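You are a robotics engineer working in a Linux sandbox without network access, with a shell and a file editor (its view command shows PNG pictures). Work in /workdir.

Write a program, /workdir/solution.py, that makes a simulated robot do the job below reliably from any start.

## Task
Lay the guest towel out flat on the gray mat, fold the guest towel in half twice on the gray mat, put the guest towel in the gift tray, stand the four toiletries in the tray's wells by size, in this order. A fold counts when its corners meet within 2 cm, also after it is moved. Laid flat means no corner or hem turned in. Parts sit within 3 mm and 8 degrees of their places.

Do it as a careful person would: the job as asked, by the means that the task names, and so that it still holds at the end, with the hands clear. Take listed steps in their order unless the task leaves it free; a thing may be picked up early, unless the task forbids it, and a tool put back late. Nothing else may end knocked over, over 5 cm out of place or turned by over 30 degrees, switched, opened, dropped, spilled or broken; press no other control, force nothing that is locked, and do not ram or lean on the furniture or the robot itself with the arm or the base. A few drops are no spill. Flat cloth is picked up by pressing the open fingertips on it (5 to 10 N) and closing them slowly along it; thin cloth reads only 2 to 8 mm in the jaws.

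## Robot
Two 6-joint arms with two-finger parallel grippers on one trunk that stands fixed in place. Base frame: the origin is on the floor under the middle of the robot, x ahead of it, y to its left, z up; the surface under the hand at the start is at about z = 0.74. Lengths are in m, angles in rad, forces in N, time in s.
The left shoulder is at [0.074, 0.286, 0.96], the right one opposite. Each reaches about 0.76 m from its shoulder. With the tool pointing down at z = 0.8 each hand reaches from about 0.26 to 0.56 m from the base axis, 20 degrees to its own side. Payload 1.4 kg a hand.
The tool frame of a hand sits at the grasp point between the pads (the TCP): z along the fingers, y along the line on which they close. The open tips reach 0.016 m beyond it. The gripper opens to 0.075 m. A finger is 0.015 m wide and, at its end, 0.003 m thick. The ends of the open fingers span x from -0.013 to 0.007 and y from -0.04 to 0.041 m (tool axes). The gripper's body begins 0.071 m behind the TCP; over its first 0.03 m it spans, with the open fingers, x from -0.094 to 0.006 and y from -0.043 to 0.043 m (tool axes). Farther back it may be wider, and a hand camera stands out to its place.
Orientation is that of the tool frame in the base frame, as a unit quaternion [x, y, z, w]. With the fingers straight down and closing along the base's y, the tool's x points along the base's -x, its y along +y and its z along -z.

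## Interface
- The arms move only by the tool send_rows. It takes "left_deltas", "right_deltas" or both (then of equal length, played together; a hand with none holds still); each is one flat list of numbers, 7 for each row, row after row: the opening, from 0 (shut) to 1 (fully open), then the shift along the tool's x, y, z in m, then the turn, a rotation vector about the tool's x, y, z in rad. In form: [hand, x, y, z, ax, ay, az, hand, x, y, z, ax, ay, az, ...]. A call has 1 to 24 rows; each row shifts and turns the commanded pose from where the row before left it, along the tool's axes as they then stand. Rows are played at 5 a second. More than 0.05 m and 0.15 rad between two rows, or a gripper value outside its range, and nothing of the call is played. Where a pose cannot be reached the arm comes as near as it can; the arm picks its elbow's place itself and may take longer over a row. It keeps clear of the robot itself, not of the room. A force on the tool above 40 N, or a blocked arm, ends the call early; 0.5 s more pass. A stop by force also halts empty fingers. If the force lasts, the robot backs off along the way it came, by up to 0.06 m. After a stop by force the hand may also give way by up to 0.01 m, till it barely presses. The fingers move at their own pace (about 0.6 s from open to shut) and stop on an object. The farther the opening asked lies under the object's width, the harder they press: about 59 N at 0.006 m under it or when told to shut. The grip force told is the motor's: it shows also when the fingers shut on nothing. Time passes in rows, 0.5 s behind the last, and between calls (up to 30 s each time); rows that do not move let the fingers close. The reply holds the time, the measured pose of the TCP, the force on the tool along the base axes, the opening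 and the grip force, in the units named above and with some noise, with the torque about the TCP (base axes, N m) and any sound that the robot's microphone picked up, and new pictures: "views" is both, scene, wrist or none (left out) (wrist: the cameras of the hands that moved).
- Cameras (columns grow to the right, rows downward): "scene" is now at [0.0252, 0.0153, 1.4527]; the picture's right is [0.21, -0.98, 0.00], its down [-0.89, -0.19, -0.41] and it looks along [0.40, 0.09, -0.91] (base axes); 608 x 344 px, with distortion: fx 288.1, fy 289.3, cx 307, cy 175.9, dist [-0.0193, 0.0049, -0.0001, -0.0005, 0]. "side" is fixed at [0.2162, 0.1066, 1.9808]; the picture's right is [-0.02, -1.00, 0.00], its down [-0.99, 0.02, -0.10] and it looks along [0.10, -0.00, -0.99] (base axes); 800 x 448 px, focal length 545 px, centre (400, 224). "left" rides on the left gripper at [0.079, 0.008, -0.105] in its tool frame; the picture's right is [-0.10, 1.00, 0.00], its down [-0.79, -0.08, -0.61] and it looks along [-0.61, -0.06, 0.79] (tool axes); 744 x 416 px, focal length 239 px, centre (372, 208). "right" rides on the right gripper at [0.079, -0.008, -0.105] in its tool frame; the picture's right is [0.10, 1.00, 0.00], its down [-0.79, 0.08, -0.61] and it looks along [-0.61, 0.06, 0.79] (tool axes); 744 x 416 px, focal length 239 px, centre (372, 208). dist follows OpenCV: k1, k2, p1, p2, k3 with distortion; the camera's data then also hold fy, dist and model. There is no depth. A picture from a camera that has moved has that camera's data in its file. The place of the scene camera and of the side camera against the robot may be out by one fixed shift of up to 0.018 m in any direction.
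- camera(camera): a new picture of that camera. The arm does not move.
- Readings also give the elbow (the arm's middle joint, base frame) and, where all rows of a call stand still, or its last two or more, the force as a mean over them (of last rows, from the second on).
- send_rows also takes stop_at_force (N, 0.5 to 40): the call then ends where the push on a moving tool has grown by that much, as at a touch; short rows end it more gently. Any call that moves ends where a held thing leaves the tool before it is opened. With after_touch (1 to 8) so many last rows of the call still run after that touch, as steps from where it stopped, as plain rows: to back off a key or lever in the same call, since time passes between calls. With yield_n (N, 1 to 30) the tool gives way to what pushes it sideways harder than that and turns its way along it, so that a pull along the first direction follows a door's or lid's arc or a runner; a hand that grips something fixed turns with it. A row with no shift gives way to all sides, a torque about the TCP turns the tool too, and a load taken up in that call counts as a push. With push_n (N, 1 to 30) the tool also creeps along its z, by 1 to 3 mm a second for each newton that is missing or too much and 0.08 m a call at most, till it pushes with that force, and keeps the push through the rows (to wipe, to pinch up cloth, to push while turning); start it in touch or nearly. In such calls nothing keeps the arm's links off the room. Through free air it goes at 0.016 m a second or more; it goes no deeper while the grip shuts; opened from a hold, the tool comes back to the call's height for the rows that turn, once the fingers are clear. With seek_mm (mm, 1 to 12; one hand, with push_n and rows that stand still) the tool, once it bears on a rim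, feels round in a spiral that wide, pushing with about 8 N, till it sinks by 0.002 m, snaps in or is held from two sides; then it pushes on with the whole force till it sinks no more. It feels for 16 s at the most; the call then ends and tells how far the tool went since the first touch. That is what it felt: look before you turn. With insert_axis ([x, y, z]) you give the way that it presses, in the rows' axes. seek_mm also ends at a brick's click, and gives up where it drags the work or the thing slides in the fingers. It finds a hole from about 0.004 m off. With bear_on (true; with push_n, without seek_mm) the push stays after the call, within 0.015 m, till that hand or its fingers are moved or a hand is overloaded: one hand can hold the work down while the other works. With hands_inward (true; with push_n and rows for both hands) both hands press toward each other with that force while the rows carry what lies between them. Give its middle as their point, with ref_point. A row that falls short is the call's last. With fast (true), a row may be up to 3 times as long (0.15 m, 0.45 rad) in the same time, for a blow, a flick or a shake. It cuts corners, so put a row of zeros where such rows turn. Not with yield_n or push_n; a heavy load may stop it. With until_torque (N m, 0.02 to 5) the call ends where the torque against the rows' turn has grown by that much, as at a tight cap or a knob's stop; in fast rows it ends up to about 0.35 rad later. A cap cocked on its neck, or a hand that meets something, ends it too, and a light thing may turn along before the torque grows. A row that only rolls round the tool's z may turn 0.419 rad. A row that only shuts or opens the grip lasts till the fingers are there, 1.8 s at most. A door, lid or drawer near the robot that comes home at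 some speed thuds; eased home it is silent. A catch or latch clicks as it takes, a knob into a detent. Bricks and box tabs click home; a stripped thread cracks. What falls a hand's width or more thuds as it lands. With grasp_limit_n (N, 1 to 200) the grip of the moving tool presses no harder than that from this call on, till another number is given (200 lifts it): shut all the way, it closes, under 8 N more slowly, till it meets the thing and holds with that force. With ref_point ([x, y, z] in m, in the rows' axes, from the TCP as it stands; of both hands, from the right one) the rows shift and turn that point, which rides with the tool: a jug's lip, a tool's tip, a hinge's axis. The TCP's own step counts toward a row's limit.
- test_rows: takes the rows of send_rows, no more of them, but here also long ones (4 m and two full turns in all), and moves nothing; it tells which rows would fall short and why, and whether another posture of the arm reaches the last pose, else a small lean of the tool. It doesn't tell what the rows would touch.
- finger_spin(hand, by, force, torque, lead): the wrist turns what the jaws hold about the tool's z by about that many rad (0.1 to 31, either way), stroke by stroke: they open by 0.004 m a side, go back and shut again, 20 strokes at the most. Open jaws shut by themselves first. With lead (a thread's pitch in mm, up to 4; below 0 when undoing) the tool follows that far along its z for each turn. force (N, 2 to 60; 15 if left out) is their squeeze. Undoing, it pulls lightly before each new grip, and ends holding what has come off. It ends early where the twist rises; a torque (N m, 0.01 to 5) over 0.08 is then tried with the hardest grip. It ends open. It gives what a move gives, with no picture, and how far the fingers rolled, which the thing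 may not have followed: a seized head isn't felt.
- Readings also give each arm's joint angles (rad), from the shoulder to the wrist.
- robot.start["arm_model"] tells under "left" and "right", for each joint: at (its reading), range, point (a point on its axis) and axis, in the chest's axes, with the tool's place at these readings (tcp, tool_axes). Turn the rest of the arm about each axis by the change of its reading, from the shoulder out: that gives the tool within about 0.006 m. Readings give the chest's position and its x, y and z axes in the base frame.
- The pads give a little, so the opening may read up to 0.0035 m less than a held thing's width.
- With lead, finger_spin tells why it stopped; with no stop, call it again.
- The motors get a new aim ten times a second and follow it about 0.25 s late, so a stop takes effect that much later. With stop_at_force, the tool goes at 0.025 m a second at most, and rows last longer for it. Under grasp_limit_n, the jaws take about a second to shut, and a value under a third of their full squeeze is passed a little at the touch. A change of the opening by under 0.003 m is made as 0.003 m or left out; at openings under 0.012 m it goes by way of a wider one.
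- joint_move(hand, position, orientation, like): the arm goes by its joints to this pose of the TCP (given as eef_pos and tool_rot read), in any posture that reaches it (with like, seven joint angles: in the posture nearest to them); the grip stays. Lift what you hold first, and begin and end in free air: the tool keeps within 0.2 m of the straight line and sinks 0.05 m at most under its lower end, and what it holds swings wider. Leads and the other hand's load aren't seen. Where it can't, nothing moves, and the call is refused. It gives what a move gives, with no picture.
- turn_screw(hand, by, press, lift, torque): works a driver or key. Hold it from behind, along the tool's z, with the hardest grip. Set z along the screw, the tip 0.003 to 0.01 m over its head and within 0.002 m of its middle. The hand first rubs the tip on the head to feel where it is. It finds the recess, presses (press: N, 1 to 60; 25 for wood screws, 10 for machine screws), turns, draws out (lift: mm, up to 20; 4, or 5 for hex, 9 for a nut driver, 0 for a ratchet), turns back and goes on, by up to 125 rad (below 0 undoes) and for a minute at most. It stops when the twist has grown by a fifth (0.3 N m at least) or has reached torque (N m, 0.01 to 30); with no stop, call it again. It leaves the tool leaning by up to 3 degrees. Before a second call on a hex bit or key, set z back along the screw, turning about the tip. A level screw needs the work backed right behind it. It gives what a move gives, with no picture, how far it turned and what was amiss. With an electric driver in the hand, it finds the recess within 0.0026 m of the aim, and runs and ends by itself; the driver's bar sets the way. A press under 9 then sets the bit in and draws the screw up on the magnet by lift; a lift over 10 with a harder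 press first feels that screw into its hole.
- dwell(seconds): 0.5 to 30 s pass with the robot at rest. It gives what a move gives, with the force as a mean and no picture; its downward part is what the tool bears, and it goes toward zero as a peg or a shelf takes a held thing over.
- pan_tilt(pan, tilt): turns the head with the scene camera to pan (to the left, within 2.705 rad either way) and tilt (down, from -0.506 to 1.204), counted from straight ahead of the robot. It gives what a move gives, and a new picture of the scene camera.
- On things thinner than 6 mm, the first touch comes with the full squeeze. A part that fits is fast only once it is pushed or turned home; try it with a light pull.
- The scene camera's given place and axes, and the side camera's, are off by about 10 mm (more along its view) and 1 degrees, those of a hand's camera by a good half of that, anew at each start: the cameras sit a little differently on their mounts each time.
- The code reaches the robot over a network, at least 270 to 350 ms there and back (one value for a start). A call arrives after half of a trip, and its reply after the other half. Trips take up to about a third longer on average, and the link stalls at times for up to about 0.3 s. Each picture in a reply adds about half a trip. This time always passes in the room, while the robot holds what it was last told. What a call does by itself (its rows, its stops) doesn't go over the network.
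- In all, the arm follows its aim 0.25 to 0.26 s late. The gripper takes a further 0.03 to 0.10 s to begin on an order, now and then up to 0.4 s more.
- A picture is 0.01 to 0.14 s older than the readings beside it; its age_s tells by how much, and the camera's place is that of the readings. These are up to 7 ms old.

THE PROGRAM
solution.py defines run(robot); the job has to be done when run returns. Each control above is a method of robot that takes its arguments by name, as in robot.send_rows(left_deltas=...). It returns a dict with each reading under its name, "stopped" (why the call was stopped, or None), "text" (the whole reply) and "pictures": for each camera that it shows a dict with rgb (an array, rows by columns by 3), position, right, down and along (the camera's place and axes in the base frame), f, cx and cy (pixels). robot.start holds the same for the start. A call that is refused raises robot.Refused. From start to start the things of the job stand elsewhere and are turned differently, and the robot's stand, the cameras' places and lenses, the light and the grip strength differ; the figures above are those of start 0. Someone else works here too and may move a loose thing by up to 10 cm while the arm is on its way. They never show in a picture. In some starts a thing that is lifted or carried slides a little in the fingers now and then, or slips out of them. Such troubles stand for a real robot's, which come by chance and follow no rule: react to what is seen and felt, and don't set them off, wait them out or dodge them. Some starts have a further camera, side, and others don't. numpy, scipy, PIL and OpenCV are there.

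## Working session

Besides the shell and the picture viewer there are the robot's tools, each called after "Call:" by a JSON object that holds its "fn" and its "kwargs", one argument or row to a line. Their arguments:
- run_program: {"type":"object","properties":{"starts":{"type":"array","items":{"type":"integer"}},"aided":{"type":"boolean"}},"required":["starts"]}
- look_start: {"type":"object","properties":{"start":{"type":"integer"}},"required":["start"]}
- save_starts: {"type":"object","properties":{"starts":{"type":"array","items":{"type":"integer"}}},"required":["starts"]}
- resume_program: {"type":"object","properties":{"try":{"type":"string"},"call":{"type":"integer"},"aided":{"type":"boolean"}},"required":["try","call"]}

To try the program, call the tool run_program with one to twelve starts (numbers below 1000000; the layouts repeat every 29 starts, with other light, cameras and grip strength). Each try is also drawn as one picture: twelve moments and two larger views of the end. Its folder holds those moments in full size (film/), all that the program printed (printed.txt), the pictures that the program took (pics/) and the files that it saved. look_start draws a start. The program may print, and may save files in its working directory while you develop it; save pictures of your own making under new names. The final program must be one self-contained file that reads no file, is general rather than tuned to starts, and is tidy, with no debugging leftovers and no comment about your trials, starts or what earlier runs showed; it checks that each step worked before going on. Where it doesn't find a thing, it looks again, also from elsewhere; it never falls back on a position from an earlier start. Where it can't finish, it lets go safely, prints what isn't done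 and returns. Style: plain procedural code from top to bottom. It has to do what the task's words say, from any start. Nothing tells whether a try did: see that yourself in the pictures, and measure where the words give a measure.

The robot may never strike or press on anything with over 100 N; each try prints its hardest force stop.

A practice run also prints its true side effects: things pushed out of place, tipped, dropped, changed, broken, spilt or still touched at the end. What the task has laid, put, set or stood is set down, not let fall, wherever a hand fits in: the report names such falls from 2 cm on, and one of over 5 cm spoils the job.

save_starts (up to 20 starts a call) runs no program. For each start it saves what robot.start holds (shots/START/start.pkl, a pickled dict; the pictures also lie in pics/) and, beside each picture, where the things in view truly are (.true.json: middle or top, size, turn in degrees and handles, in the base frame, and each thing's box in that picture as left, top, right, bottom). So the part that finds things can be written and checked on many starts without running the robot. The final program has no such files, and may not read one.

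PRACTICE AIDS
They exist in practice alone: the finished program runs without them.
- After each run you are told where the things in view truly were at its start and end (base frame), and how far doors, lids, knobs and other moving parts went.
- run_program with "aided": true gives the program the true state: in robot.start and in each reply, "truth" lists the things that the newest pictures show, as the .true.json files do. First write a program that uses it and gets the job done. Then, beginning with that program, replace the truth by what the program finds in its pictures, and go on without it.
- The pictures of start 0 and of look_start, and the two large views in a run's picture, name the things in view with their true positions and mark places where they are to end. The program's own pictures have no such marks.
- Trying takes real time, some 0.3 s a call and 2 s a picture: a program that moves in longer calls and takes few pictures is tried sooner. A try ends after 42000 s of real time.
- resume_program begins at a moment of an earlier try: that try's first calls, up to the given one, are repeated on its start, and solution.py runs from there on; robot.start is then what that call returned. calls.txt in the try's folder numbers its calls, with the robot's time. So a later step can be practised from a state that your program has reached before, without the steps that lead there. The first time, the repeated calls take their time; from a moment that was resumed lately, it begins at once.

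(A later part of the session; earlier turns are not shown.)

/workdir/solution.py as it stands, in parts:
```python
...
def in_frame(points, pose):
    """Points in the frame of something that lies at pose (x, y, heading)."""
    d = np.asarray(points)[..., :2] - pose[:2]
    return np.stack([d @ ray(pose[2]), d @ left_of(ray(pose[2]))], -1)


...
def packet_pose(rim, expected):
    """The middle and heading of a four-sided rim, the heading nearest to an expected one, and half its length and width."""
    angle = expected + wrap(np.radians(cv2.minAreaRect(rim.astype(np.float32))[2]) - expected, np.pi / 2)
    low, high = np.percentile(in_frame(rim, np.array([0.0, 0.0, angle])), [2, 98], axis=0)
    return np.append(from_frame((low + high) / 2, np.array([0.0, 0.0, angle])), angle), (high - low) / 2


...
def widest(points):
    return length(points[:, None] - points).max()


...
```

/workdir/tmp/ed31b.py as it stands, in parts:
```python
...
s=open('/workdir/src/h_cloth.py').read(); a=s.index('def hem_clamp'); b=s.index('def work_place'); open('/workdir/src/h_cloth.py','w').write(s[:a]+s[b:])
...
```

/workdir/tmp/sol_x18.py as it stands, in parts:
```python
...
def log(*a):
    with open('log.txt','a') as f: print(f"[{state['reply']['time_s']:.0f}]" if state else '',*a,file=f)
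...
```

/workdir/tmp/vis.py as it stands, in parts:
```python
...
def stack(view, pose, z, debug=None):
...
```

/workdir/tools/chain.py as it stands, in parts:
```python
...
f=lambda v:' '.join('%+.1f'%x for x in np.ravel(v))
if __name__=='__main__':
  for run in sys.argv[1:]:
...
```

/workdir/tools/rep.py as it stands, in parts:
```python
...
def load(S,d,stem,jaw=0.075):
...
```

```bash
cd /workdir; cat > tmp/g1.py <<'EOF'
import sys,pickle,numpy as np
sys.path[:0]=['/workdir','/workdir/tools']
import solution as S
np.set_printoptions(precision=2,suppress=True,linewidth=200)
D=pickle.load(open('tmp/geo.pkl','rb')); rows=[]
for r in D:
    if r['rim'] is None: continue
    pose,half=S.packet_pose(r['rim'],r['pose'][0][2]); q=S.in_frame(r['rim'],pose); c=S.in_frame(r['c'],pose)
    if (c[:,0]<0.03).any() or (c[:,1]<0).any(): continue
    side=(q[:,1]>half[1]-0.05)&(q[:,1]<half[1]-0.015)
    closed=np.median(q[side&(q[:,0]<0),0]); opn=np.median(q[side&(q[:,0]>0),0])
    end=(q[:,0]>half[0]-0.05)&(q[:,0]<half[0]-0.02)
    inb=np.median(q[end&(q[:,1]<0),1]); outb=np.median(q[end&(q[:,1]>0),1])
    o=c-c[0]; L=opn-closed; W=outb-inb
    a=L-o[:,0].max(); b=a+o[3,0]
    r.update(o=o*100,L=L*100,W=W*100,a=a*100,b=b*100,wa=(W-o[:,1].max())*100,h=(r['c'][:,2].max()-r['floor'])*100,hw=half)
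    rows.append(r)
for tags in (('fold2','stroke','slide'),('tray','nudge')):
    R=[r for r in rows if r['tag'] in tags and abs(r['o']).max()<6]
    a,b,wa=(np.array([r[k] for r in R]) for k in('a','b','wa')); o=np.array([r['o'] for r in R])
    def sd(x): return 1.48*np.median(np.abs(x-np.median(x)))
    print(tags,len(R),'a',np.median(a),sd(a),'b',np.median(b),sd(b),'a+b',np.median(a+b),sd(a+b),(a+b).std(),'top al',np.median(o[:,3,0]),sd(o[:,3,0]),'wa',np.median(wa),sd(wa),wa.std())
for r in sorted([r for r in rows if r['tag'] in('tray','nudge')],key=lambda r:r['b']):
    print(r['run'][:3],r['run'][-4:],r['tag'][:5],'L %.1f W %.1f a %.1f b %.1f a+b %.1f wa %.1f h %.1f'%(r['L'],r['W'],r['a'],r['b'],r['a']+r['b'],r['wa'],r['h']),r['o'][1:,0],r['o'][1:,1],'span %.1f'%(S.widest(r['o'])),'m%.1f'%(r.get('meas',np.nan)*100))
pickle.dump(rows,open('tmp/geo2.pkl','wb'))
EOF
python tmp/g1.py
```

```text
('fold2', 'stroke', 'slide') 117 a 18.607362924046356 0.3732468533927954 b 17.616606560445096 0.4198169090936908 a+b 36.19300439120866 0.5791242736788217 1.9210040975540448 top al -0.9663760708893798 0.5491051118292878 wa 13.182312025574856 0.6084895888837766 0.8472090568131916
('tray', 'nudge') 75 a 18.568623995574672 0.7809091443840868 b 19.14018064674936 0.6595410445563336 a+b 37.866105087266604 1.4110161621598172 1.25955063294125 top al 0.617187650048219 1.0359576645406359 wa 12.071289855739975 0.7586669694859798 0.9759289899246933
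036 4615 tray L 18.3 W 13.2 a 16.8 b 16.9 a+b 33.7 wa 12.4 h 3.8 [0.07 1.53 0.12] [ 0.31 -1.03  0.72] span 2.2 mnan
034 3880 tray L 19.0 W 13.4 a 18.2 b 17.1 a+b 35.4 wa 12.4 h 3.7 [-0.21  0.72 -1.13] [ 0.29 -0.68  0.97] span 2.5 m2.8
036 4615 nudge L 18.8 W 13.3 a 16.9 b 17.5 a+b 34.4 wa 12.8 h 3.5 [0.27 1.91 0.63] [ 0.24 -1.23  0.5 ] span 2.3 m2.6
034 3941 tray L 20.3 W 12.7 a 18.0 b 18.1 a+b 36.1 wa 10.7 h 2.5 [1.18 2.27 0.13] [1.5  0.49 2.02] span 2.6 m2.7
032 3258 tray L 18.9 W 15.1 a 17.9 b 18.2 a+b 36.1 wa 12.5 h 2.9 [0.71 0.97 0.26] [-1.14  0.39  2.54] span 3.7 m2.3
035 4178 tray L 19.9 W 13.3 a 19.4 b 18.2 a+b 37.7 wa 11.8 h 1.9 [ 0.11  0.5  -1.19] [1.39 0.78 1.52] span 1.9 mnan
034 3910 tray L 20.1 W 12.3 a 17.9 b 18.3 a+b 36.2 wa 10.4 h 2.9 [0.19 2.25 0.36] [1.42 0.78 1.83] span 2.4 mnan
034 3910 nudge L 20.3 W 12.5 a 17.9 b 18.3 a+b 36.2 wa 10.4 h 2.9 [0.38 2.34 0.35] [1.63 0.88 2.03] span 2.5 m2.6
035 4178 nudge L 19.8 W 13.4 a 19.3 b 18.3 a+b 37.7 wa 11.9 h 1.8 [ 0.08  0.5  -0.96] [1.48 0.77 1.49] span 1.8 m1.4
035 4427 tray L 19.4 W 13.8 a 18.5 b 18.4 a+b 36.9 wa 13.0 h 3.6 [ 0.81  0.92 -0.1 ] [ 0.8  -0.09 -0.01] span 1.2 mnan
033 3603 tray L 18.7 W 13.1 a 17.8 b 18.4 a+b 36.2 wa 12.4 h 3.5 [0.71 0.91 0.63] [0.38 0.17 0.78] span 1.0 m0.7
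035 4427 nudge L 19.6 W 13.8 a 18.6 b 18.5 a+b 37.2 wa 13.2 h 3.6 [ 0.83  0.93 -0.1 ] [ 0.7  -0.2  -0.01] span 1.2 m1.7
034 3973 tray L 19.8 W 13.1 a 18.2 b 18.6 a+b 36.7 wa 12.7 h 2.5 [0.  1.6 0.4] [ 0.2  -0.01  0.4 ] span 1.6 m1.2
036 4554 tray L 18.7 W 13.0 a 17.1 b 18.6 a+b 35.7 wa 12.9 h 3.7 [0.8  1.51 1.41] [ 0.04 -0.12 -0.22] span 1.5 mnan
035 4210 tray L 20.0 W 13.7 a 19.3 b 18.6 a+b 37.9 wa 12.5 h 2.4 [ 0.19  0.68 -0.71] [1.22 0.26 0.04] span 1.5 m1.7
033 3511 tray L 20.0 W 12.3 a 18.2 b 18.6 a+b 36.8 wa 11.6 h 2.1 [0.86 1.78 0.35] [0.66 0.32 0.72] span 1.8 m1.7
034 4138 tray L 19.2 W 13.3 a 18.0 b 18.6 a+b 36.6 wa 13.0 h 3.5 [0.8 1.2 0.6] [0.3 0.3 0.3] span 1.2 m1.0
035 4332 nudge L 18.7 W 12.7 a 16.8 b 18.6 a+b 35.4 wa 12.3 h 0.8 [1.93 1.75 1.85] [-1.44 -0.25  0.47] span 2.4 m0.3
035 4489 nudge L 20.0 W 13.0 a 19.7 b 18.7 a+b 38.3 wa 11.5 h 2.1 [ 0.32  0.16 -1.01] [1.36 1.03 1.48] span 1.8 m1.7
035 4489 tray L 20.0 W 12.9 a 19.6 b 18.7 a+b 38.3 wa 11.3 h 2.1 [ 0.39  0.24 -0.95] [1.47 1.15 1.68] span 1.9 mnan
032 3132 nudge L 20.2 W 13.3 a 20.1 b 18.7 a+b 38.8 wa 10.6 h 2.0 [ 0.13 -0.11 -1.38] [1.11 1.6  2.61] span 3.0 m2.4
036 4585 tray L 19.6 W 12.8 a 18.8 b 18.7 a+b 37.5 wa 12.0 h 2.3 [ 0.8   0.64 -0.09] [0.81 0.49 0.69] span 1.1 mnan
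033 3634 tray L 19.8 W 13.4 a 17.5 b 18.8 a+b 36.2 wa 11.8 h 2.6 [1.12 2.33 1.32] [0.53 0.56 1.59] span 2.4 mnan
032 3447 tray L 19.9 W 15.7 a 18.6 b 18.8 a+b 37.4 wa 15.1 h 1.7 [1.14 1.31 0.18] [-1.4  -0.51  0.57] span 2.2 m1.7
033 3573 tray L 20.2 W 12.6 a 17.8 b 18.8 a+b 36.6 wa 10.9 h 2.1 [1.42 2.41 1.01] [0.77 0.89 1.73] span 2.6 mnan
032 3132 tray L 20.3 W 13.3 a 20.2 b 18.8 a+b 39.1 wa 10.6 h 2.2 [ 0.02 -0.13 -1.4 ] [1.1 1.7 2.6] span 3.0 mnan
036 4839 tray L 19.3 W 14.6 a 18.2 b 18.8 a+b 37.1 wa 14.1 h 2.2 [1.08 1.14 0.63] [-0.01  0.4   0.5 ] span 1.2 m0.5
035 4301 tray L 19.9 W 13.1 a 18.5 b 18.9 a+b 37.4 wa 12.7 h 2.1 [1.  1.4 0.4] [0.11 0.02 0.4 ] span 1.4 m1.0
035 4396 tray L 20.4 W 13.2 a 20.1 b 18.9 a+b 39.0 wa 12.3 h 2.0 [ 0.32  0.36 -1.12] [0.65 0.35 0.87] span 1.6 mnan
036 4524 tray L 19.2 W 13.1 a 18.4 b 18.9 a+b 37.3 wa 12.1 h 2.4 [0.46 0.89 0.58] [0.98 0.84 0.89] span 1.2 mnan
033 3573 nudge L 20.4 W 13.1 a 18.0 b 19.0 a+b 36.9 wa 11.4 h 2.0 [1.42 2.43 1.02] [0.76 0.77 1.72] span 2.5 m1.8
034 3941 tray L 20.1 W 13.2 a 18.9 b 19.0 a+b 37.9 wa 12.2 h 2.0 [-0.48  1.21  0.07] [0.34 0.11 1.  ] span 1.7 minf
034 3973 nudge L 19.7 W 13.3 a 17.5 b 19.0 a+b 36.4 wa 11.7 h 1.3 [1.36 2.25 1.52] [0.77 1.02 1.58] span 2.5 m0.8
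035 4396 nudge L 20.5 W 13.3 a 20.1 b 19.0 a+b 39.1 wa 12.5 h 1.9 [ 0.34  0.37 -1.1 ] [0.54 0.25 0.77] span 1.6 m1.7
033 3695 tray L 20.9 W 12.7 a 18.3 b 19.1 a+b 37.3 wa 11.2 h 1.8 [1.9 2.6 0.8] [0.3 0.5 1.5] span 2.6 m2.2
034 3973 tray L 19.7 W 13.2 a 17.5 b 19.1 a+b 36.5 wa 11.6 h 1.3 [1.36 2.24 1.6 ] [0.69 0.94 1.61] span 2.4 mnan
036 4524 nudge L 19.4 W 13.2 a 18.5 b 19.1 a+b 37.6 wa 12.1 h 2.3 [0.61 0.92 0.62] [1.06 0.89 0.96] span 1.3 m0.4
036 4682 tray L 20.0 W 13.6 a 19.3 b 19.1 a+b 38.5 wa 13.6 h 2.0 [ 0.43  0.7  -0.18] [-0.25 -0.82 -0.22] span 1.1 m0.6
032 3384 nudge L 19.1 W 13.7 a 17.8 b 19.1 a+b 36.9 wa 11.9 h 3.3 [0.9  1.18 1.37] [-0.18  1.22  1.73] span 2.2 m0.3
035 4210 nudge L 20.5 W 13.4 a 18.9 b 19.2 a+b 38.0 wa 12.3 h 1.5 [1.66 0.71 0.29] [-0.55  0.97  1.13] span 2.2 m2.3
032 3384 tray L 19.2 W 13.5 a 17.9 b 19.2 a+b 37.1 wa 11.8 h 3.1 [0.91 1.07 1.25] [-0.27  1.13  1.74] span 2.1 mnan
036 4554 nudge L 19.6 W 13.0 a 18.1 b 19.2 a+b 37.3 wa 13.0 h 2.9 [1.51 1.42 1.12] [-0.1  -0.31 -0.33] span 1.5 m0.6
035 4489 tray L 20.2 W 12.2 a 17.7 b 19.2 a+b 36.9 wa 11.5 h 2.2 [1.51 2.45 1.5 ] [ 0.08 -0.55  0.69] span 2.5 mnan
036 4809 tray L 20.2 W 13.6 a 20.2 b 19.2 a+b 39.4 wa 13.2 h 1.9 [-0.13 -0.65 -0.94] [-0.72 -0.57  0.41] span 1.4 m1.1
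036 4585 nudge L 20.0 W 13.1 a 18.8 b 19.3 a+b 38.1 wa 12.1 h 2.3 [1.1  1.03 0.42] [1.02 0.71 0.85] span 1.5 m1.0
032 3227 nudge L 19.9 W 13.4 a 19.0 b 19.3 a+b 38.4 wa 11.3 h 1.7 [0.69 0.85 0.29] [1.08 1.49 2.04] span 2.1 m0.8
032 3227 tray L 19.8 W 13.3 a 19.0 b 19.3 a+b 38.4 wa 11.3 h 1.8 [0.61 0.75 0.29] [0.97 1.48 2.04] span 2.1 mnan
035 4521 nudge L 20.4 W 11.8 a 18.3 b 19.4 a+b 37.7 wa 10.5 h 1.5 [2.12 1.91 1.03] [0.71 0.78 1.26] span 2.2 m1.4
035 4210 tray L 20.7 W 13.4 a 19.0 b 19.4 a+b 38.4 wa 12.2 h 1.5 [1.66 0.71 0.38] [-0.55  0.97  1.24] span 2.2 mnan
035 4459 tray L 20.7 W 13.1 a 20.0 b 19.4 a+b 39.4 wa 12.4 h 2.4 [ 0.42  0.68 -0.63] [ 0.48 -0.39  0.7 ] span 1.7 m1.3
035 4178 tray L 19.4 W 13.5 a 17.3 b 19.4 a+b 36.7 wa 12.7 h 2.8 [1.22 1.73 2.14] [ 0.75  0.71 -0.25] span 2.2 mnan
033 3634 nudge L 20.4 W 13.5 a 17.7 b 19.4 a+b 37.2 wa 12.0 h 2.1 [1.19 2.67 1.7 ] [0.18 0.39 1.46] span 2.7 m1.6
036 4713 nudge L 19.9 W 13.8 a 19.2 b 19.4 a+b 38.6 wa 12.0 h 1.5 [0.69 0.75 0.28] [0.9  0.4  1.75] span 1.8 m0.3
034 4104 tray L 20.6 W 12.3 a 18.6 b 19.5 a+b 38.1 wa 11.7 h 1.8 [0.52 2.01 0.92] [ 0.58 -0.62  0.64] span 2.1 mnan
036 4713 tray L 19.9 W 13.7 a 19.1 b 19.5 a+b 38.6 wa 12.1 h 1.5 [0.69 0.77 0.39] [0.9  0.3  1.66] span 1.7 mnan
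034 4104 nudge L 20.6 W 12.4 a 18.6 b 19.5 a+b 38.1 wa 11.8 h 1.8 [0.52 2.   0.91] [ 0.58 -0.51  0.64] span 2.1 m1.6
035 4489 nudge L 20.4 W 12.2 a 17.9 b 19.5 a+b 37.5 wa 11.6 h 1.9 [1.51 2.44 1.62] [ 0.06 -0.59  0.59] span 2.5 m1.7
035 4332 tray L 20.3 W 12.7 a 18.5 b 19.7 a+b 38.2 wa 11.9 h 1.6 [1.85 1.46 1.25] [-0.88  0.04  0.71] span 2.1 mnan
032 3415 tray L 20.4 W 13.7 a 19.3 b 19.8 a+b 39.1 wa 12.1 h 2.8 [0.32 1.05 0.48] [-0.74 -0.74  1.59] span 2.4 mnan
035 4521 tray L 20.9 W 10.5 a 18.7 b 19.8 a+b 38.5 wa 9.4 h 1.7 [2.2  1.92 1.14] [0.84 0.69 1.18] span 2.4 mnan
032 3415 nudge L 20.5 W 13.8 a 19.2 b 19.8 a+b 39.1 wa 12.3 h 3.1 [0.53 1.29 0.59] [-0.99 -0.74  1.45] span 2.4 m2.6
034 3849 tray L 21.0 W 12.2 a 18.4 b 19.9 a+b 38.3 wa 11.4 h 1.9 [0.85 2.61 1.41] [ 0.29 -1.11  0.81] span 2.8 m2.2
034 4005 tray L 20.9 W 13.5 a 18.4 b 19.9 a+b 38.3 wa 13.2 h 2.2 [0.8 2.5 1.5] [ 0.3 -0.2 -0.1] span 2.5 m1.1
032 3384 tray L 20.4 W 12.9 a 19.3 b 20.1 a+b 39.4 wa 9.9 h 1.1 [0.13 1.17 0.83] [0.75 1.61 3.07] span 3.2 mnan
035 4178 nudge L 20.1 W 13.6 a 18.4 b 20.1 a+b 38.5 wa 13.1 h 2.3 [1.25 1.77 1.77] [ 0.46  0.32 -0.49] span 1.8 m1.0
032 3384 nudge L 20.5 W 13.2 a 19.1 b 20.2 a+b 39.2 wa 10.3 h 0.8 [0.18 1.38 1.07] [0.55 1.55 2.92] span 3.1 m0.3
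033 3818 tray L 21.0 W 13.9 a 18.6 b 20.3 a+b 38.9 wa 13.9 h 2.2 [0.8 2.4 1.7] [-0.2 -1.5 -1.2] span 2.8 mnan
033 3818 nudge L 21.0 W 14.1 a 18.6 b 20.3 a+b 38.9 wa 14.1 h 2.1 [0.8  2.41 1.71] [-0.19 -1.58 -1.29] span 2.9 m2.1
033 3634 tray L 20.6 W 13.4 a 18.6 b 20.3 a+b 38.9 wa 12.6 h 1.8 [0.95 2.02 1.76] [0.64 0.16 0.78] span 2.0 mnan
035 4301 tray L 21.0 W 12.8 a 18.8 b 20.3 a+b 39.1 wa 12.2 h 1.5 [2.19 1.78 1.53] [-1.91 -0.45  0.62] span 2.9 m2.5
034 3941 tray L 20.9 W 12.6 a 18.5 b 20.4 a+b 38.9 wa 12.1 h 2.1 [0.73 2.38 1.83] [0.44 0.34 0.55] span 2.4 mnan
033 3634 nudge L 20.7 W 13.4 a 18.7 b 20.4 a+b 39.1 wa 12.8 h 1.8 [0.94 2.02 1.75] [0.64 0.17 0.69] span 2.0 m0.7
034 3941 nudge L 21.0 W 12.8 a 18.7 b 20.7 a+b 39.4 wa 12.2 h 2.1 [0.71 2.3  1.96] [0.55 0.25 0.39] span 2.3 m0.7
032 3352 nudge L 20.9 W 13.8 a 19.0 b 20.8 a+b 39.8 wa 11.8 h 0.8 [-0.59  1.86  1.75] [-0.32  1.75  2.05] span 3.3 m0.5
032 3352 tray L 20.9 W 13.7 a 19.1 b 20.9 a+b 40.0 wa 11.7 h 0.8 [-0.59  1.85  1.84] [-0.32  1.75  2.05] span 3.4 mnan
```

```bash
cd /workdir; cat tmp/mc.py; python tmp/mc.py | tail -30
```

```text
import sys,numpy as np
sys.path.insert(0,'tools'); import chain
np.set_printoptions(precision=2,suppress=True,linewidth=150)
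C=[c for r in('035','036') for c in chain.cycles(r)]
D=[]
for c in C:
    s=c['st']; a=s.get('slide',s.get('stroke',s.get('fold2')))
    if a and 'tray' in s and c.get('hang',0)>=12.5: D.append((s['tray']['o']-a['o']).T.ravel()); print(c['run'],c['start'],c['carry'],c['hang'],D[-1],'span %.1f'%s['tray']['span'])
D=np.array(D); print(len(D),D.mean(0),D.std(0))
C6=chain.cycles('036'); RL=np.array([[*c['R'],*c['L']] for c in C6 if 'R' in c]); print('RL',RL.mean(0),RL.std(0))
F=np.array([[*c['st']['fold2']['o'][2],*(c['st']['fold2']['o'][1]-c['st']['fold2']['o'][2]-c['L']),*(c['st']['fold2']['o'][0]-c['R'])] for c in C6 if 'fold2' in c['st'] and c['st']['fold2']['span']<3]); print('T,d34,d12',F.mean(0),F.std(0))
np.savez('tmp/mc.npz',D=D,RL=RL,F=F)
035 4178 l1 15.299999999999999 [0.27 0.33 0.56 1.07 1.   1.81] span 1.9
035 4178 l1 16.8 [ 1.    1.33  3.38 -0.03  0.06  0.56] span 2.2
035 4210 l1 13.799999999999999 [ 1.26  0.86  1.36 -0.53  0.16  0.77] span 2.2
035 4210 l1 17.7 [0.89 0.36 0.06 0.15 0.09 0.67] span 1.5
035 4301 l1 17.5 [1.1  0.6  1.2  0.11 0.33 0.49] span 1.4
035 4396 l1 16.6 [ 0.44  0.43  1.14 -0.07  0.04  1.22] span 1.6
035 4427 l1 16.400000000000002 [0.89 0.47 0.79 0.6  0.64 1.23] span 1.2
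035 4459 l1 17.5 [0.81 0.35 0.82 0.34 0.35 1.16] span 1.7
035 4489 l1 16.2 [0.55 0.27 1.14 0.63 0.73 1.4 ] span 1.9
036 4524 l1 14.9 [0.67 0.83 1.43 0.15 0.34 0.49] span 1.2
036 4554 l1 18.4 [1.1  1.83 2.7  0.02 0.06 0.67] span 1.5
036 4585 l1 13.700000000000001 [0.74 0.48 0.99 0.32 0.91 1.48] span 1.1
036 4615 l-1 13.4 [1.13 0.9  0.83 0.87 1.2  2.11] span 2.2
036 4682 l1 16.0 [0.53 0.59 1.02 0.45 0.07 0.88] span 1.1
036 4713 l1 14.6 [0.78 0.41 1.09 0.68 0.73 1.39] span 1.7
036 4809 l1 19.3 [ 0.62  0.52  0.26 -0.19  0.02  0.39] span 1.4
036 4839 l-1 17.6 [ 1.21  1.07  1.61 -0.05  0.06  0.49] span 1.2
17 [0.82 0.68 1.2  0.27 0.4  1.01] [0.28 0.4  0.78 0.4  0.38 0.5 ]
RL [-0.58 -0.1  -1.17 -0.2 ] [0.44 0.67 0.42 0.61]
T,d34,d12 [-1.13 -0.1   2.16 -0.05  0.13  0.09] [0.33 0.69 0.4  0.46 0.12 0.18]
```

```bash
cd /workdir; cat > tmp/g2.py <<'EOF'
import re,glob,numpy as np
np.set_printoptions(precision=1,suppress=True,linewidth=200)
out=[]
for d in sorted(glob.glob('runs/036_start*')):
    S=None
    L=[l for l in open(d+'/log.txt') if not l.startswith('  #')]
    for l in L:
        m=re.match(r'\[(\d+)\] packet \[(.*?)\]',l)
        if m: hd=float(m[2].split()[2])
        if '] FLAT' in l: S=None; order=None
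        m=re.match(r'\[(\d+)\] (fold1|fold2|peek) TOWEL (\[\[.*?\]\])',l)
        if m:
            c=np.array(eval(m[3]))*100
            if m[2]=='fold1':
                y=np.argsort(c[:,1]); R=y[:2][np.argsort(c[y[:2],2])]; Lf=y[2:][np.argsort(c[y[2:],2])]; order=[R[0],R[1],Lf[1],Lf[0]]; S=dict(c1=c[order],st=[])
            elif m[2]=='fold2' and S and 'c2' not in S: S['c2']=c[order]; S['hd']=hd
        m=re.match(r'\[\d+\] stack \((\[\[.*?\]\]), (\S+)\)',l)
        if m and S: S['st'].append(np.array(eval(m[1]))*100)
        if '] FOLD' in l and S and 'c2' in S and 'done' not in S and len(S['st'])==3:
            S['done']=1; a=np.array([np.cos(S['hd']),np.sin(S['hd'])]); M=np.array([a,[-a[1],a[0]]]).T
            f=lambda p,o:((p[...,:2]-o[:2])@M)
            c1,c2=S['c1'],S['c2']
            print(d[-4:],'drag',f(c2[0],c1[0]),'| R true',f(c1[1],c1[0]),'seen',*f(S['st'][0],c1[0]),'| true',*f(c2[1:],c2[0]),'seen',*f(S['st'][2],c2[0]))
            out.append([*f(c2[0],c1[0]),*f(S['st'][0][0],c1[1]),*f(S['st'][2][0],c2[3]),*(f(S['st'][2][0],c2[3])-f(S['st'][0][0],c1[1]))])
out=np.array(out); np.set_printoptions(precision=2); print(np.median(out,0),1.48*np.median(abs(out-np.median(out,0)),0),out.std(0))
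EOF
python tmp/g2.py
```

```text
4524 drag [-1.   0.3] | R true [-0.2  0.8] seen [0.3 1. ] [0.  0.8] [0.  0.8] | true [-0.2  0.8] [0.1 0.5] [-0.9  0.4] seen [-0.6  0.4] [-0.   0.9] [0.  0.8]
4554 drag [-0.9  0.6] | R true [-0.4  0. ] seen [-0.2 -0.1] [-0.2 -0.3] [-0.1 -0.3] [-0.2 -0.3] | true [-0.3  0. ] [-0.3 -0.2] [-1.3 -0.9] seen [-1.7 -1. ] [-0.2 -0.3] [-0.1 -0.4]
4585 drag [-0.7  0.2] | R true [-0.1  0.5] seen [0.8 0.1] [ 0.5 -0.1] [ 0.5 -0.1] | true [0.1 0.5] [ 0.2 -0.4] [-1.1 -0.8] seen [-0.2 -1.2] [ 0.7 -0.1] [ 0.7 -0.1]
4615 drag [-0.8  0.3] | R true [-0.1 -0.4] seen [-0.1 -0.3] [-0.1 -0.2] [-0.3 -0. ] | true [-0.1 -0.3] [0.3 1.3] [-1.   0.6] seen [-1.   0.6] [0.1 1.3] [0.4 1.1]
4615 drag [-1.1  0.6] | R true [-0.8 -0.9] seen [-0.5 -1.1] [-0.1 -0.2] [-0.1 -0.1] | true [-0.6 -0.6] [-0.4 -1.1] [-1.3 -0.4] seen [-1.7 -0.5] [-0.1 -0. ] [-0.2  0.1] [-0.1 -0. ]
4615 drag [-1.   0.2] | R true [-0.5 -1.3] seen [-0.3 -1.3] [-0.2 -0.2] [-0.2 -0.2] | true [-0.2 -1.2] [ 0.2 -1.2] [-0.8 -0.2] seen [-0.7 -0.2] [-0.1  0. ] [ 0. -0.]
4615 drag [-0.7  0.2] | R true [-1.4 -0.3] seen [-1.3 -0.2] [-0.2 -0.1] [-0.2 -0.2] [-0.2 -0.1] | true [-1.3 -0.3] [ 0.3 -1.9] [-1.  -1.1] seen [-1.  -1.1] [0.  0.1] [-0.1  0.2] [0.  0.1]
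4650 drag [-0.8  0.2] | R true [-0.7 -0.6] seen [ 0.  -0.7] [ 0.5 -0.2] [ 0.7 -0.4] [ 0.5 -0.2] | true [-0.7 -0.6] [-1.6  0.2] [-1.5  1.3] seen [-0.7  1.3] [ 0.7 -0.2] [-0.8  1.1] [-0.9  1.2] [ 0.7 -0.2]
4650 drag [-0.8  0.4] | R true [-0.7  0.9] seen [0.  0.9] [-0.2  0.7] [ 0.7 -0.3] [-0.2  0.7] | true [-0.7  0.9] [0.2 0.1] [-2.   0.5] seen [-2.5  0.2] [ 0.8 -0.2] [-0.1  0.7] [0.  0.6]
4650 drag [-0.9  0.3] | R true [-0.7  0.3] seen [-0.1  0.4] [ 0.5 -0.1] [ 0.5 -0.2] [ 0.5 -0.1] | true [-0.5  0.5] [-0.2 -0.1] [-1.4  0.8] seen [-0.8  0.7] [ 0.7 -0. ] [ 0.7 -0. ]
4682 drag [-0.5  0.1] | R true [-0.4 -0.7] seen [ 0.1 -0.9] [ 0.3 -0.4] [ 0.3 -0.4] | true [-0.2 -0.7] [ 0.5 -3.2] [-3.8 -1.1] seen [ 4.8 -0.1] [ 0.4 -0.2] [ 0.5 -0.4]
4682 drag [-0.4 -0. ] | R true [-0.1 -1. ] seen [ 0.1 -1.1] [ 0.2 -0.3] [ 0.3 -0.5] [ 0.2 -0.3] | true [-0.1 -0.7] [ 0.1 -0.9] [-1.2 -1.1] seen [-1.1 -1.4] [ 0.4 -0.2] [ 0.5 -0.3]
4713 drag [0.6 0.1] | R true [-0.4  0.1] seen [0.  0.4] [0.1 0.2] [-0.   0.2] | true [-0.3  0.1] [-0.9 -0.1] [-1.7  0.3] seen [-1.8  0.4] [0.2 0.4] [0.2 0.5] [0.2 0.4]
4713 drag [-0.5 -0. ] | R true [-0.1  0.2] seen [0.4 0.6] [0.1 0.5] [0.1 0.5] | true [-0.1  0.2] [ 0.4 -0.4] [-0.7  0.3] seen [-0.5  0.5] [-0.   0.5] [0.2 0.3]
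4743 drag [-0.8  0.3] | R true [-0.2 -0.4] seen [ 0.2 -0.1] [0.1 0.2] [0.3 0. ] [0.1 0.2] | true [ 0.  -0.2] [ 0.7 -0.4] [-0.6 -0. ] seen [-0.3  0.3] [ 1.  -0.2] [ 1.  -0.2]
4776 drag [-0.7 -0. ] | R true [-0.3 -0.4] seen [-0.2 -0.4] [-0.1 -0.2] [-0.1 -0.1] | true [-0.3 -0.3] [ 1.  -1.9] [-0.9 -0.6] seen [-1.  -0.7] [ 0.8 -2. ] [-0.   0.1] [ 0. -0.]
4809 drag [-0.6  0.2] | R true [-1.3 -0.5] seen [-0.9 -0.4] [-0.1 -0.2] [-0.2 -0. ] | true [-0.8 -0.5] [-1.2 -0.6] [-1.2  0. ] seen [-1.4 -0. ] [-0.1  0. ] [-0.2  0.1] [-0.1  0. ]
4839 drag [-0.9  0.5] | R true [-0.6 -1.1] seen [-0.4 -0.9] [ 0.1 -0.1] [-0.   0.1] | true [-0.3 -1.1] [ 0.2 -0.3] [-1.5 -0.5] seen [-2.  -0.4] [0.2 0.1] [0.2 0.2] [0.2 0.1]
4839 drag [-0.8  0.1] | R true [-0.4  0.2] seen [0.1 0.5] [ 0.3 -0.1] [ 0.2 -0. ] | true [-0.2  0.3] [0.1 0.6] [-0.9  0.3] seen [-0.8  0.3] [0.2 0.6] [0.1 0.7] [0.2 0.6]
4871 drag [-0.7  0.4] | R true [-0.6  0.9] seen [-0.2  1. ] [-0.5  0.9] [ 0.3 -0.1] [-0.5  0.9] | true [-0.5  0.8] [ 0.8 -0.9] [-0.8 -0.5] seen [-0.5 -0.5] [ 1.  -0.9] [0.5 0.1] [-0.2  0.8] [-0.1  0.8]
4871 drag [-0.9  0.5] | R true [-1.4  0.1] seen [-0.8  0.3] [ 0.4 -0.1] [ 0.3 -0. ] | true [-1.4 -0. ] [-0.4 -0.7] [-1.1  0.4] seen [-0.7  0.4] [0.4 0.1] [0.3 0.1] [0.4 0.1]
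4871 drag [-0.5  0. ] | R true [-0.8 -0.6] seen [-0.6 -0.3] [ 0.3 -0.2] [ 0.2 -0. ] | true [-0.6  0.2] [-0.  -0.3] [-1.2  0.5] seen [-1.   0.4] [0.3 0.2] [0.4 0.1]
4871 drag [-1.2  0.6] | R true [-1.  -0.4] seen [-0.6 -0.1] [ 0.3 -0.3] [ 0.1 -0. ] | true [-0.8 -0.4] [ 0.  -1.2] [-1.2 -1.4] seen [-0.8 -1.4] [ 0.5 -0. ] [0.4 0.1] [ 0.5 -0. ]
[-0.77  0.25  0.41  0.1   0.14 -0.02 -0.17 -0.11] [0.18 0.18 0.24 0.25 0.36 0.14 0.24 0.1 ] [0.34 0.19 0.23 0.21 1.76 0.26 1.73 0.3 ]
```

```bash
cd /workdir; cat > tmp/mc2.py <<'EOF'
import numpy as np
Z=np.load('tmp/mc.npz'); D=Z['D']; rng=np.random.default_rng(0); N=100000
D=D[D[:,2]<2.5]; C=np.cov(D.T)*1.15+np.eye(6)*.01
def t(*s): return rng.standard_t(6,size=s)/1.22
def span(P,V=None):
    d=np.linalg.norm(P[:,:,None]-P[:,None],axis=-1)
    if V is not None: d=d*(V[:,:,None]&V[:,None])
    return d.max((1,2))
def vis(P):
    V=np.ones(P.shape[:2],bool)
    for i in range(P.shape[1]):
        for j in range(i+1,P.shape[1]): V[:,i]&=~((P[:,j]>P[:,i]-.3).all(-1))
    return V
def sim(mR,mL,mT,nudge,rule,thr=(1.85,1.9,1.85),pred=9,show=''):
    R=mR+t(N,2)*[.44,.65]; L=mL+t(N,2)*[.42,.6]; T=mT+t(N,2)*[.33,.69]
    P=np.stack([0*R,R+[.13,.09]+t(N,2)*[.12,.18],T+L+[2.16,-.05]+t(N,2)*[.4,.46],T],1)
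    c=rng.multivariate_normal(D.mean(0),C,N).reshape(N,2,3).transpose(0,2,1)+[nudge,0]
    Q=P.copy(); Q[:,1:]+=c
    n=lambda X,s=.15:X+rng.normal(size=X.shape)*s
    SR=np.stack([0*R,R],1); SL=np.stack([0*L,L],1)
    a1=(span(n(SR),vis(SR))<thr[0])&(span(n(SL),vis(SL))<thr[0])
    Pm=n(P); V=vis(P); a2=span(Pm,V)<thr[1]
    m=np.vstack([[0,0],D.mean(0).reshape(2,3).T+[nudge,0]])
    if rule=='top':   # top corner against the visible ones
        E=Pm.copy(); E[:,3]+=m[3]-m[2]/2; a2&=span(E,V)<pred
    if rule=='abs':
        E=Pm.copy(); e=rng.normal(size=(N,1,2))*.3; E[:,:2]=n(P[:,:2])+e; hid=~vis(SR)[:,0]; E[hid,0]=E[hid,1]
        E[:,2]=np.where(V[:,2,None],Pm[:,2],Pm[:,3]+n(L)+[2.16,-.05]); a2&=span(E+m)<pred
    a3=span(n(Q),vis(Q))<thr[2]
    A=a1&a2&a3; s=span(Q); 
    cost=(330+a1*80+(a1&a2)*130).mean()/A.mean()
    print(f'{show:22s} {rule:4s} thr{thr} pred {pred} acc {a1.mean():.2f} {(a1&a2).mean():.2f} {A.mean():.2f} fail {(s[A]>2).mean():.3f} mat {(span(P)[A]>2).mean():.3f} either {((s[A]>2)|(span(P)[A]>2)).mean():.3f} mean span {s[A].mean():.2f} time {cost:.0f}')
A=np.array
if __name__=='__main__':
  now=A([-.58,-.1]),A([-1.17,-.2]),A([-1.13,-.1])
  sim(*now,.25,'none',show='now'); sim(*now,.05,'none',show='no nudge')
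  for R,L,T in (((-.7,-.2),(-1.17,.2),(-1.13,-.4)),((-.7,-.2),(-1.17,.35),(-1.13,-.5)),((-.7,-.2),(-1.17,.35),(-1.13,-.7)),((-.7,-.2),(-1.3,.35),(-1.2,-.5)),((-.7,-.2),(-1.3,.35),(-1.,-.5))):
    sim(A(R),A(L),A(T),.05,'none',show=str((*R,*L,*T)).replace(' ',''))
  new=A([-.7,-.2]),A([-1.17,.3]),A([-1.13,-.5])
  for th in (1.7,1.55): sim(*new,.05,'none',(1.85,1.9,th))
  for rule in('top','abs'):
    for p in (1.8,1.6,1.4): sim(*new,.05,rule,pred=p); sim(*new,.05,rule,(1.85,1.8,1.65),pred=p)
EOF
python tmp/mc2.py
```

```text
now                    none thr(1.85, 1.9, 1.85) pred 9 acc 0.84 0.59 0.47 fail 0.230 mat 0.057 either 0.241 mean span 1.71 time 997
no nudge               none thr(1.85, 1.9, 1.85) pred 9 acc 0.84 0.58 0.47 fail 0.215 mat 0.056 either 0.227 mean span 1.67 time 1002
(-0.7,-0.2,-1.17,0.2,-1.13,-0.4) none thr(1.85, 1.9, 1.85) pred 9 acc 0.83 0.57 0.49 fail 0.159 mat 0.059 either 0.176 mean span 1.56 time 958
(-0.7,-0.2,-1.17,0.35,-1.13,-0.5) none thr(1.85, 1.9, 1.85) pred 9 acc 0.81 0.54 0.47 fail 0.146 mat 0.060 either 0.165 mean span 1.53 time 981
(-0.7,-0.2,-1.17,0.35,-1.13,-0.7) none thr(1.85, 1.9, 1.85) pred 9 acc 0.81 0.50 0.44 fail 0.115 mat 0.056 either 0.138 mean span 1.48 time 1044
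(-0.7,-0.2,-1.3,0.35,-1.2,-0.5) none thr(1.85, 1.9, 1.85) pred 9 acc 0.76 0.51 0.45 fail 0.134 mat 0.052 either 0.152 mean span 1.51 time 1026
(-0.7,-0.2,-1.3,0.35,-1.0,-0.5) none thr(1.85, 1.9, 1.85) pred 9 acc 0.76 0.54 0.48 fail 0.152 mat 0.058 either 0.167 mean span 1.54 time 952
                       none thr(1.85, 1.9, 1.7) pred 9 acc 0.82 0.55 0.45 fail 0.139 mat 0.057 either 0.157 mean span 1.51 time 1047
                       none thr(1.85, 1.9, 1.55) pred 9 acc 0.82 0.55 0.41 fail 0.138 mat 0.056 either 0.154 mean span 1.49 time 1143
                       top  thr(1.85, 1.9, 1.85) pred 1.8 acc 0.82 0.52 0.46 fail 0.141 mat 0.056 either 0.157 mean span 1.52 time 1003
                       top  thr(1.85, 1.8, 1.65) pred 1.8 acc 0.82 0.47 0.39 fail 0.133 mat 0.048 either 0.144 mean span 1.49 time 1182
                       top  thr(1.85, 1.9, 1.85) pred 1.6 acc 0.82 0.47 0.42 fail 0.144 mat 0.056 either 0.160 mean span 1.51 time 1081
                       top  thr(1.85, 1.8, 1.65) pred 1.6 acc 0.82 0.43 0.36 fail 0.133 mat 0.049 either 0.145 mean span 1.48 time 1242
                       top  thr(1.85, 1.9, 1.85) pred 1.4 acc 0.82 0.41 0.37 fail 0.145 mat 0.059 either 0.159 mean span 1.51 time 1200
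                       top  thr(1.85, 1.8, 1.65) pred 1.4 acc 0.82 0.38 0.32 fail 0.133 mat 0.050 either 0.144 mean span 1.47 time 1372
                       abs  thr(1.85, 1.9, 1.85) pred 1.8 acc 0.82 0.42 0.38 fail 0.072 mat 0.022 either 0.087 mean span 1.41 time 1199
                       abs  thr(1.85, 1.8, 1.65) pred 1.8 acc 0.82 0.38 0.32 fail 0.065 mat 0.013 either 0.073 mean span 1.38 time 1407
                       abs  thr(1.85, 1.9, 1.85) pred 1.6 acc 0.82 0.34 0.31 fail 0.059 mat 0.019 either 0.072 mean span 1.38 time 1400
                       abs  thr(1.85, 1.8, 1.65) pred 1.6 acc 0.82 0.32 0.27 fail 0.053 mat 0.012 either 0.060 mean span 1.35 time 1610
                       abs  thr(1.85, 1.9, 1.85) pred 1.4 acc 0.82 0.25 0.23 fail 0.041 mat 0.016 either 0.053 mean span 1.32 time 1825
                       abs  thr(1.85, 1.8, 1.65) pred 1.4 acc 0.82 0.24 0.21 fail 0.038 mat 0.010 either 0.045 mean span 1.30 time 2037
```

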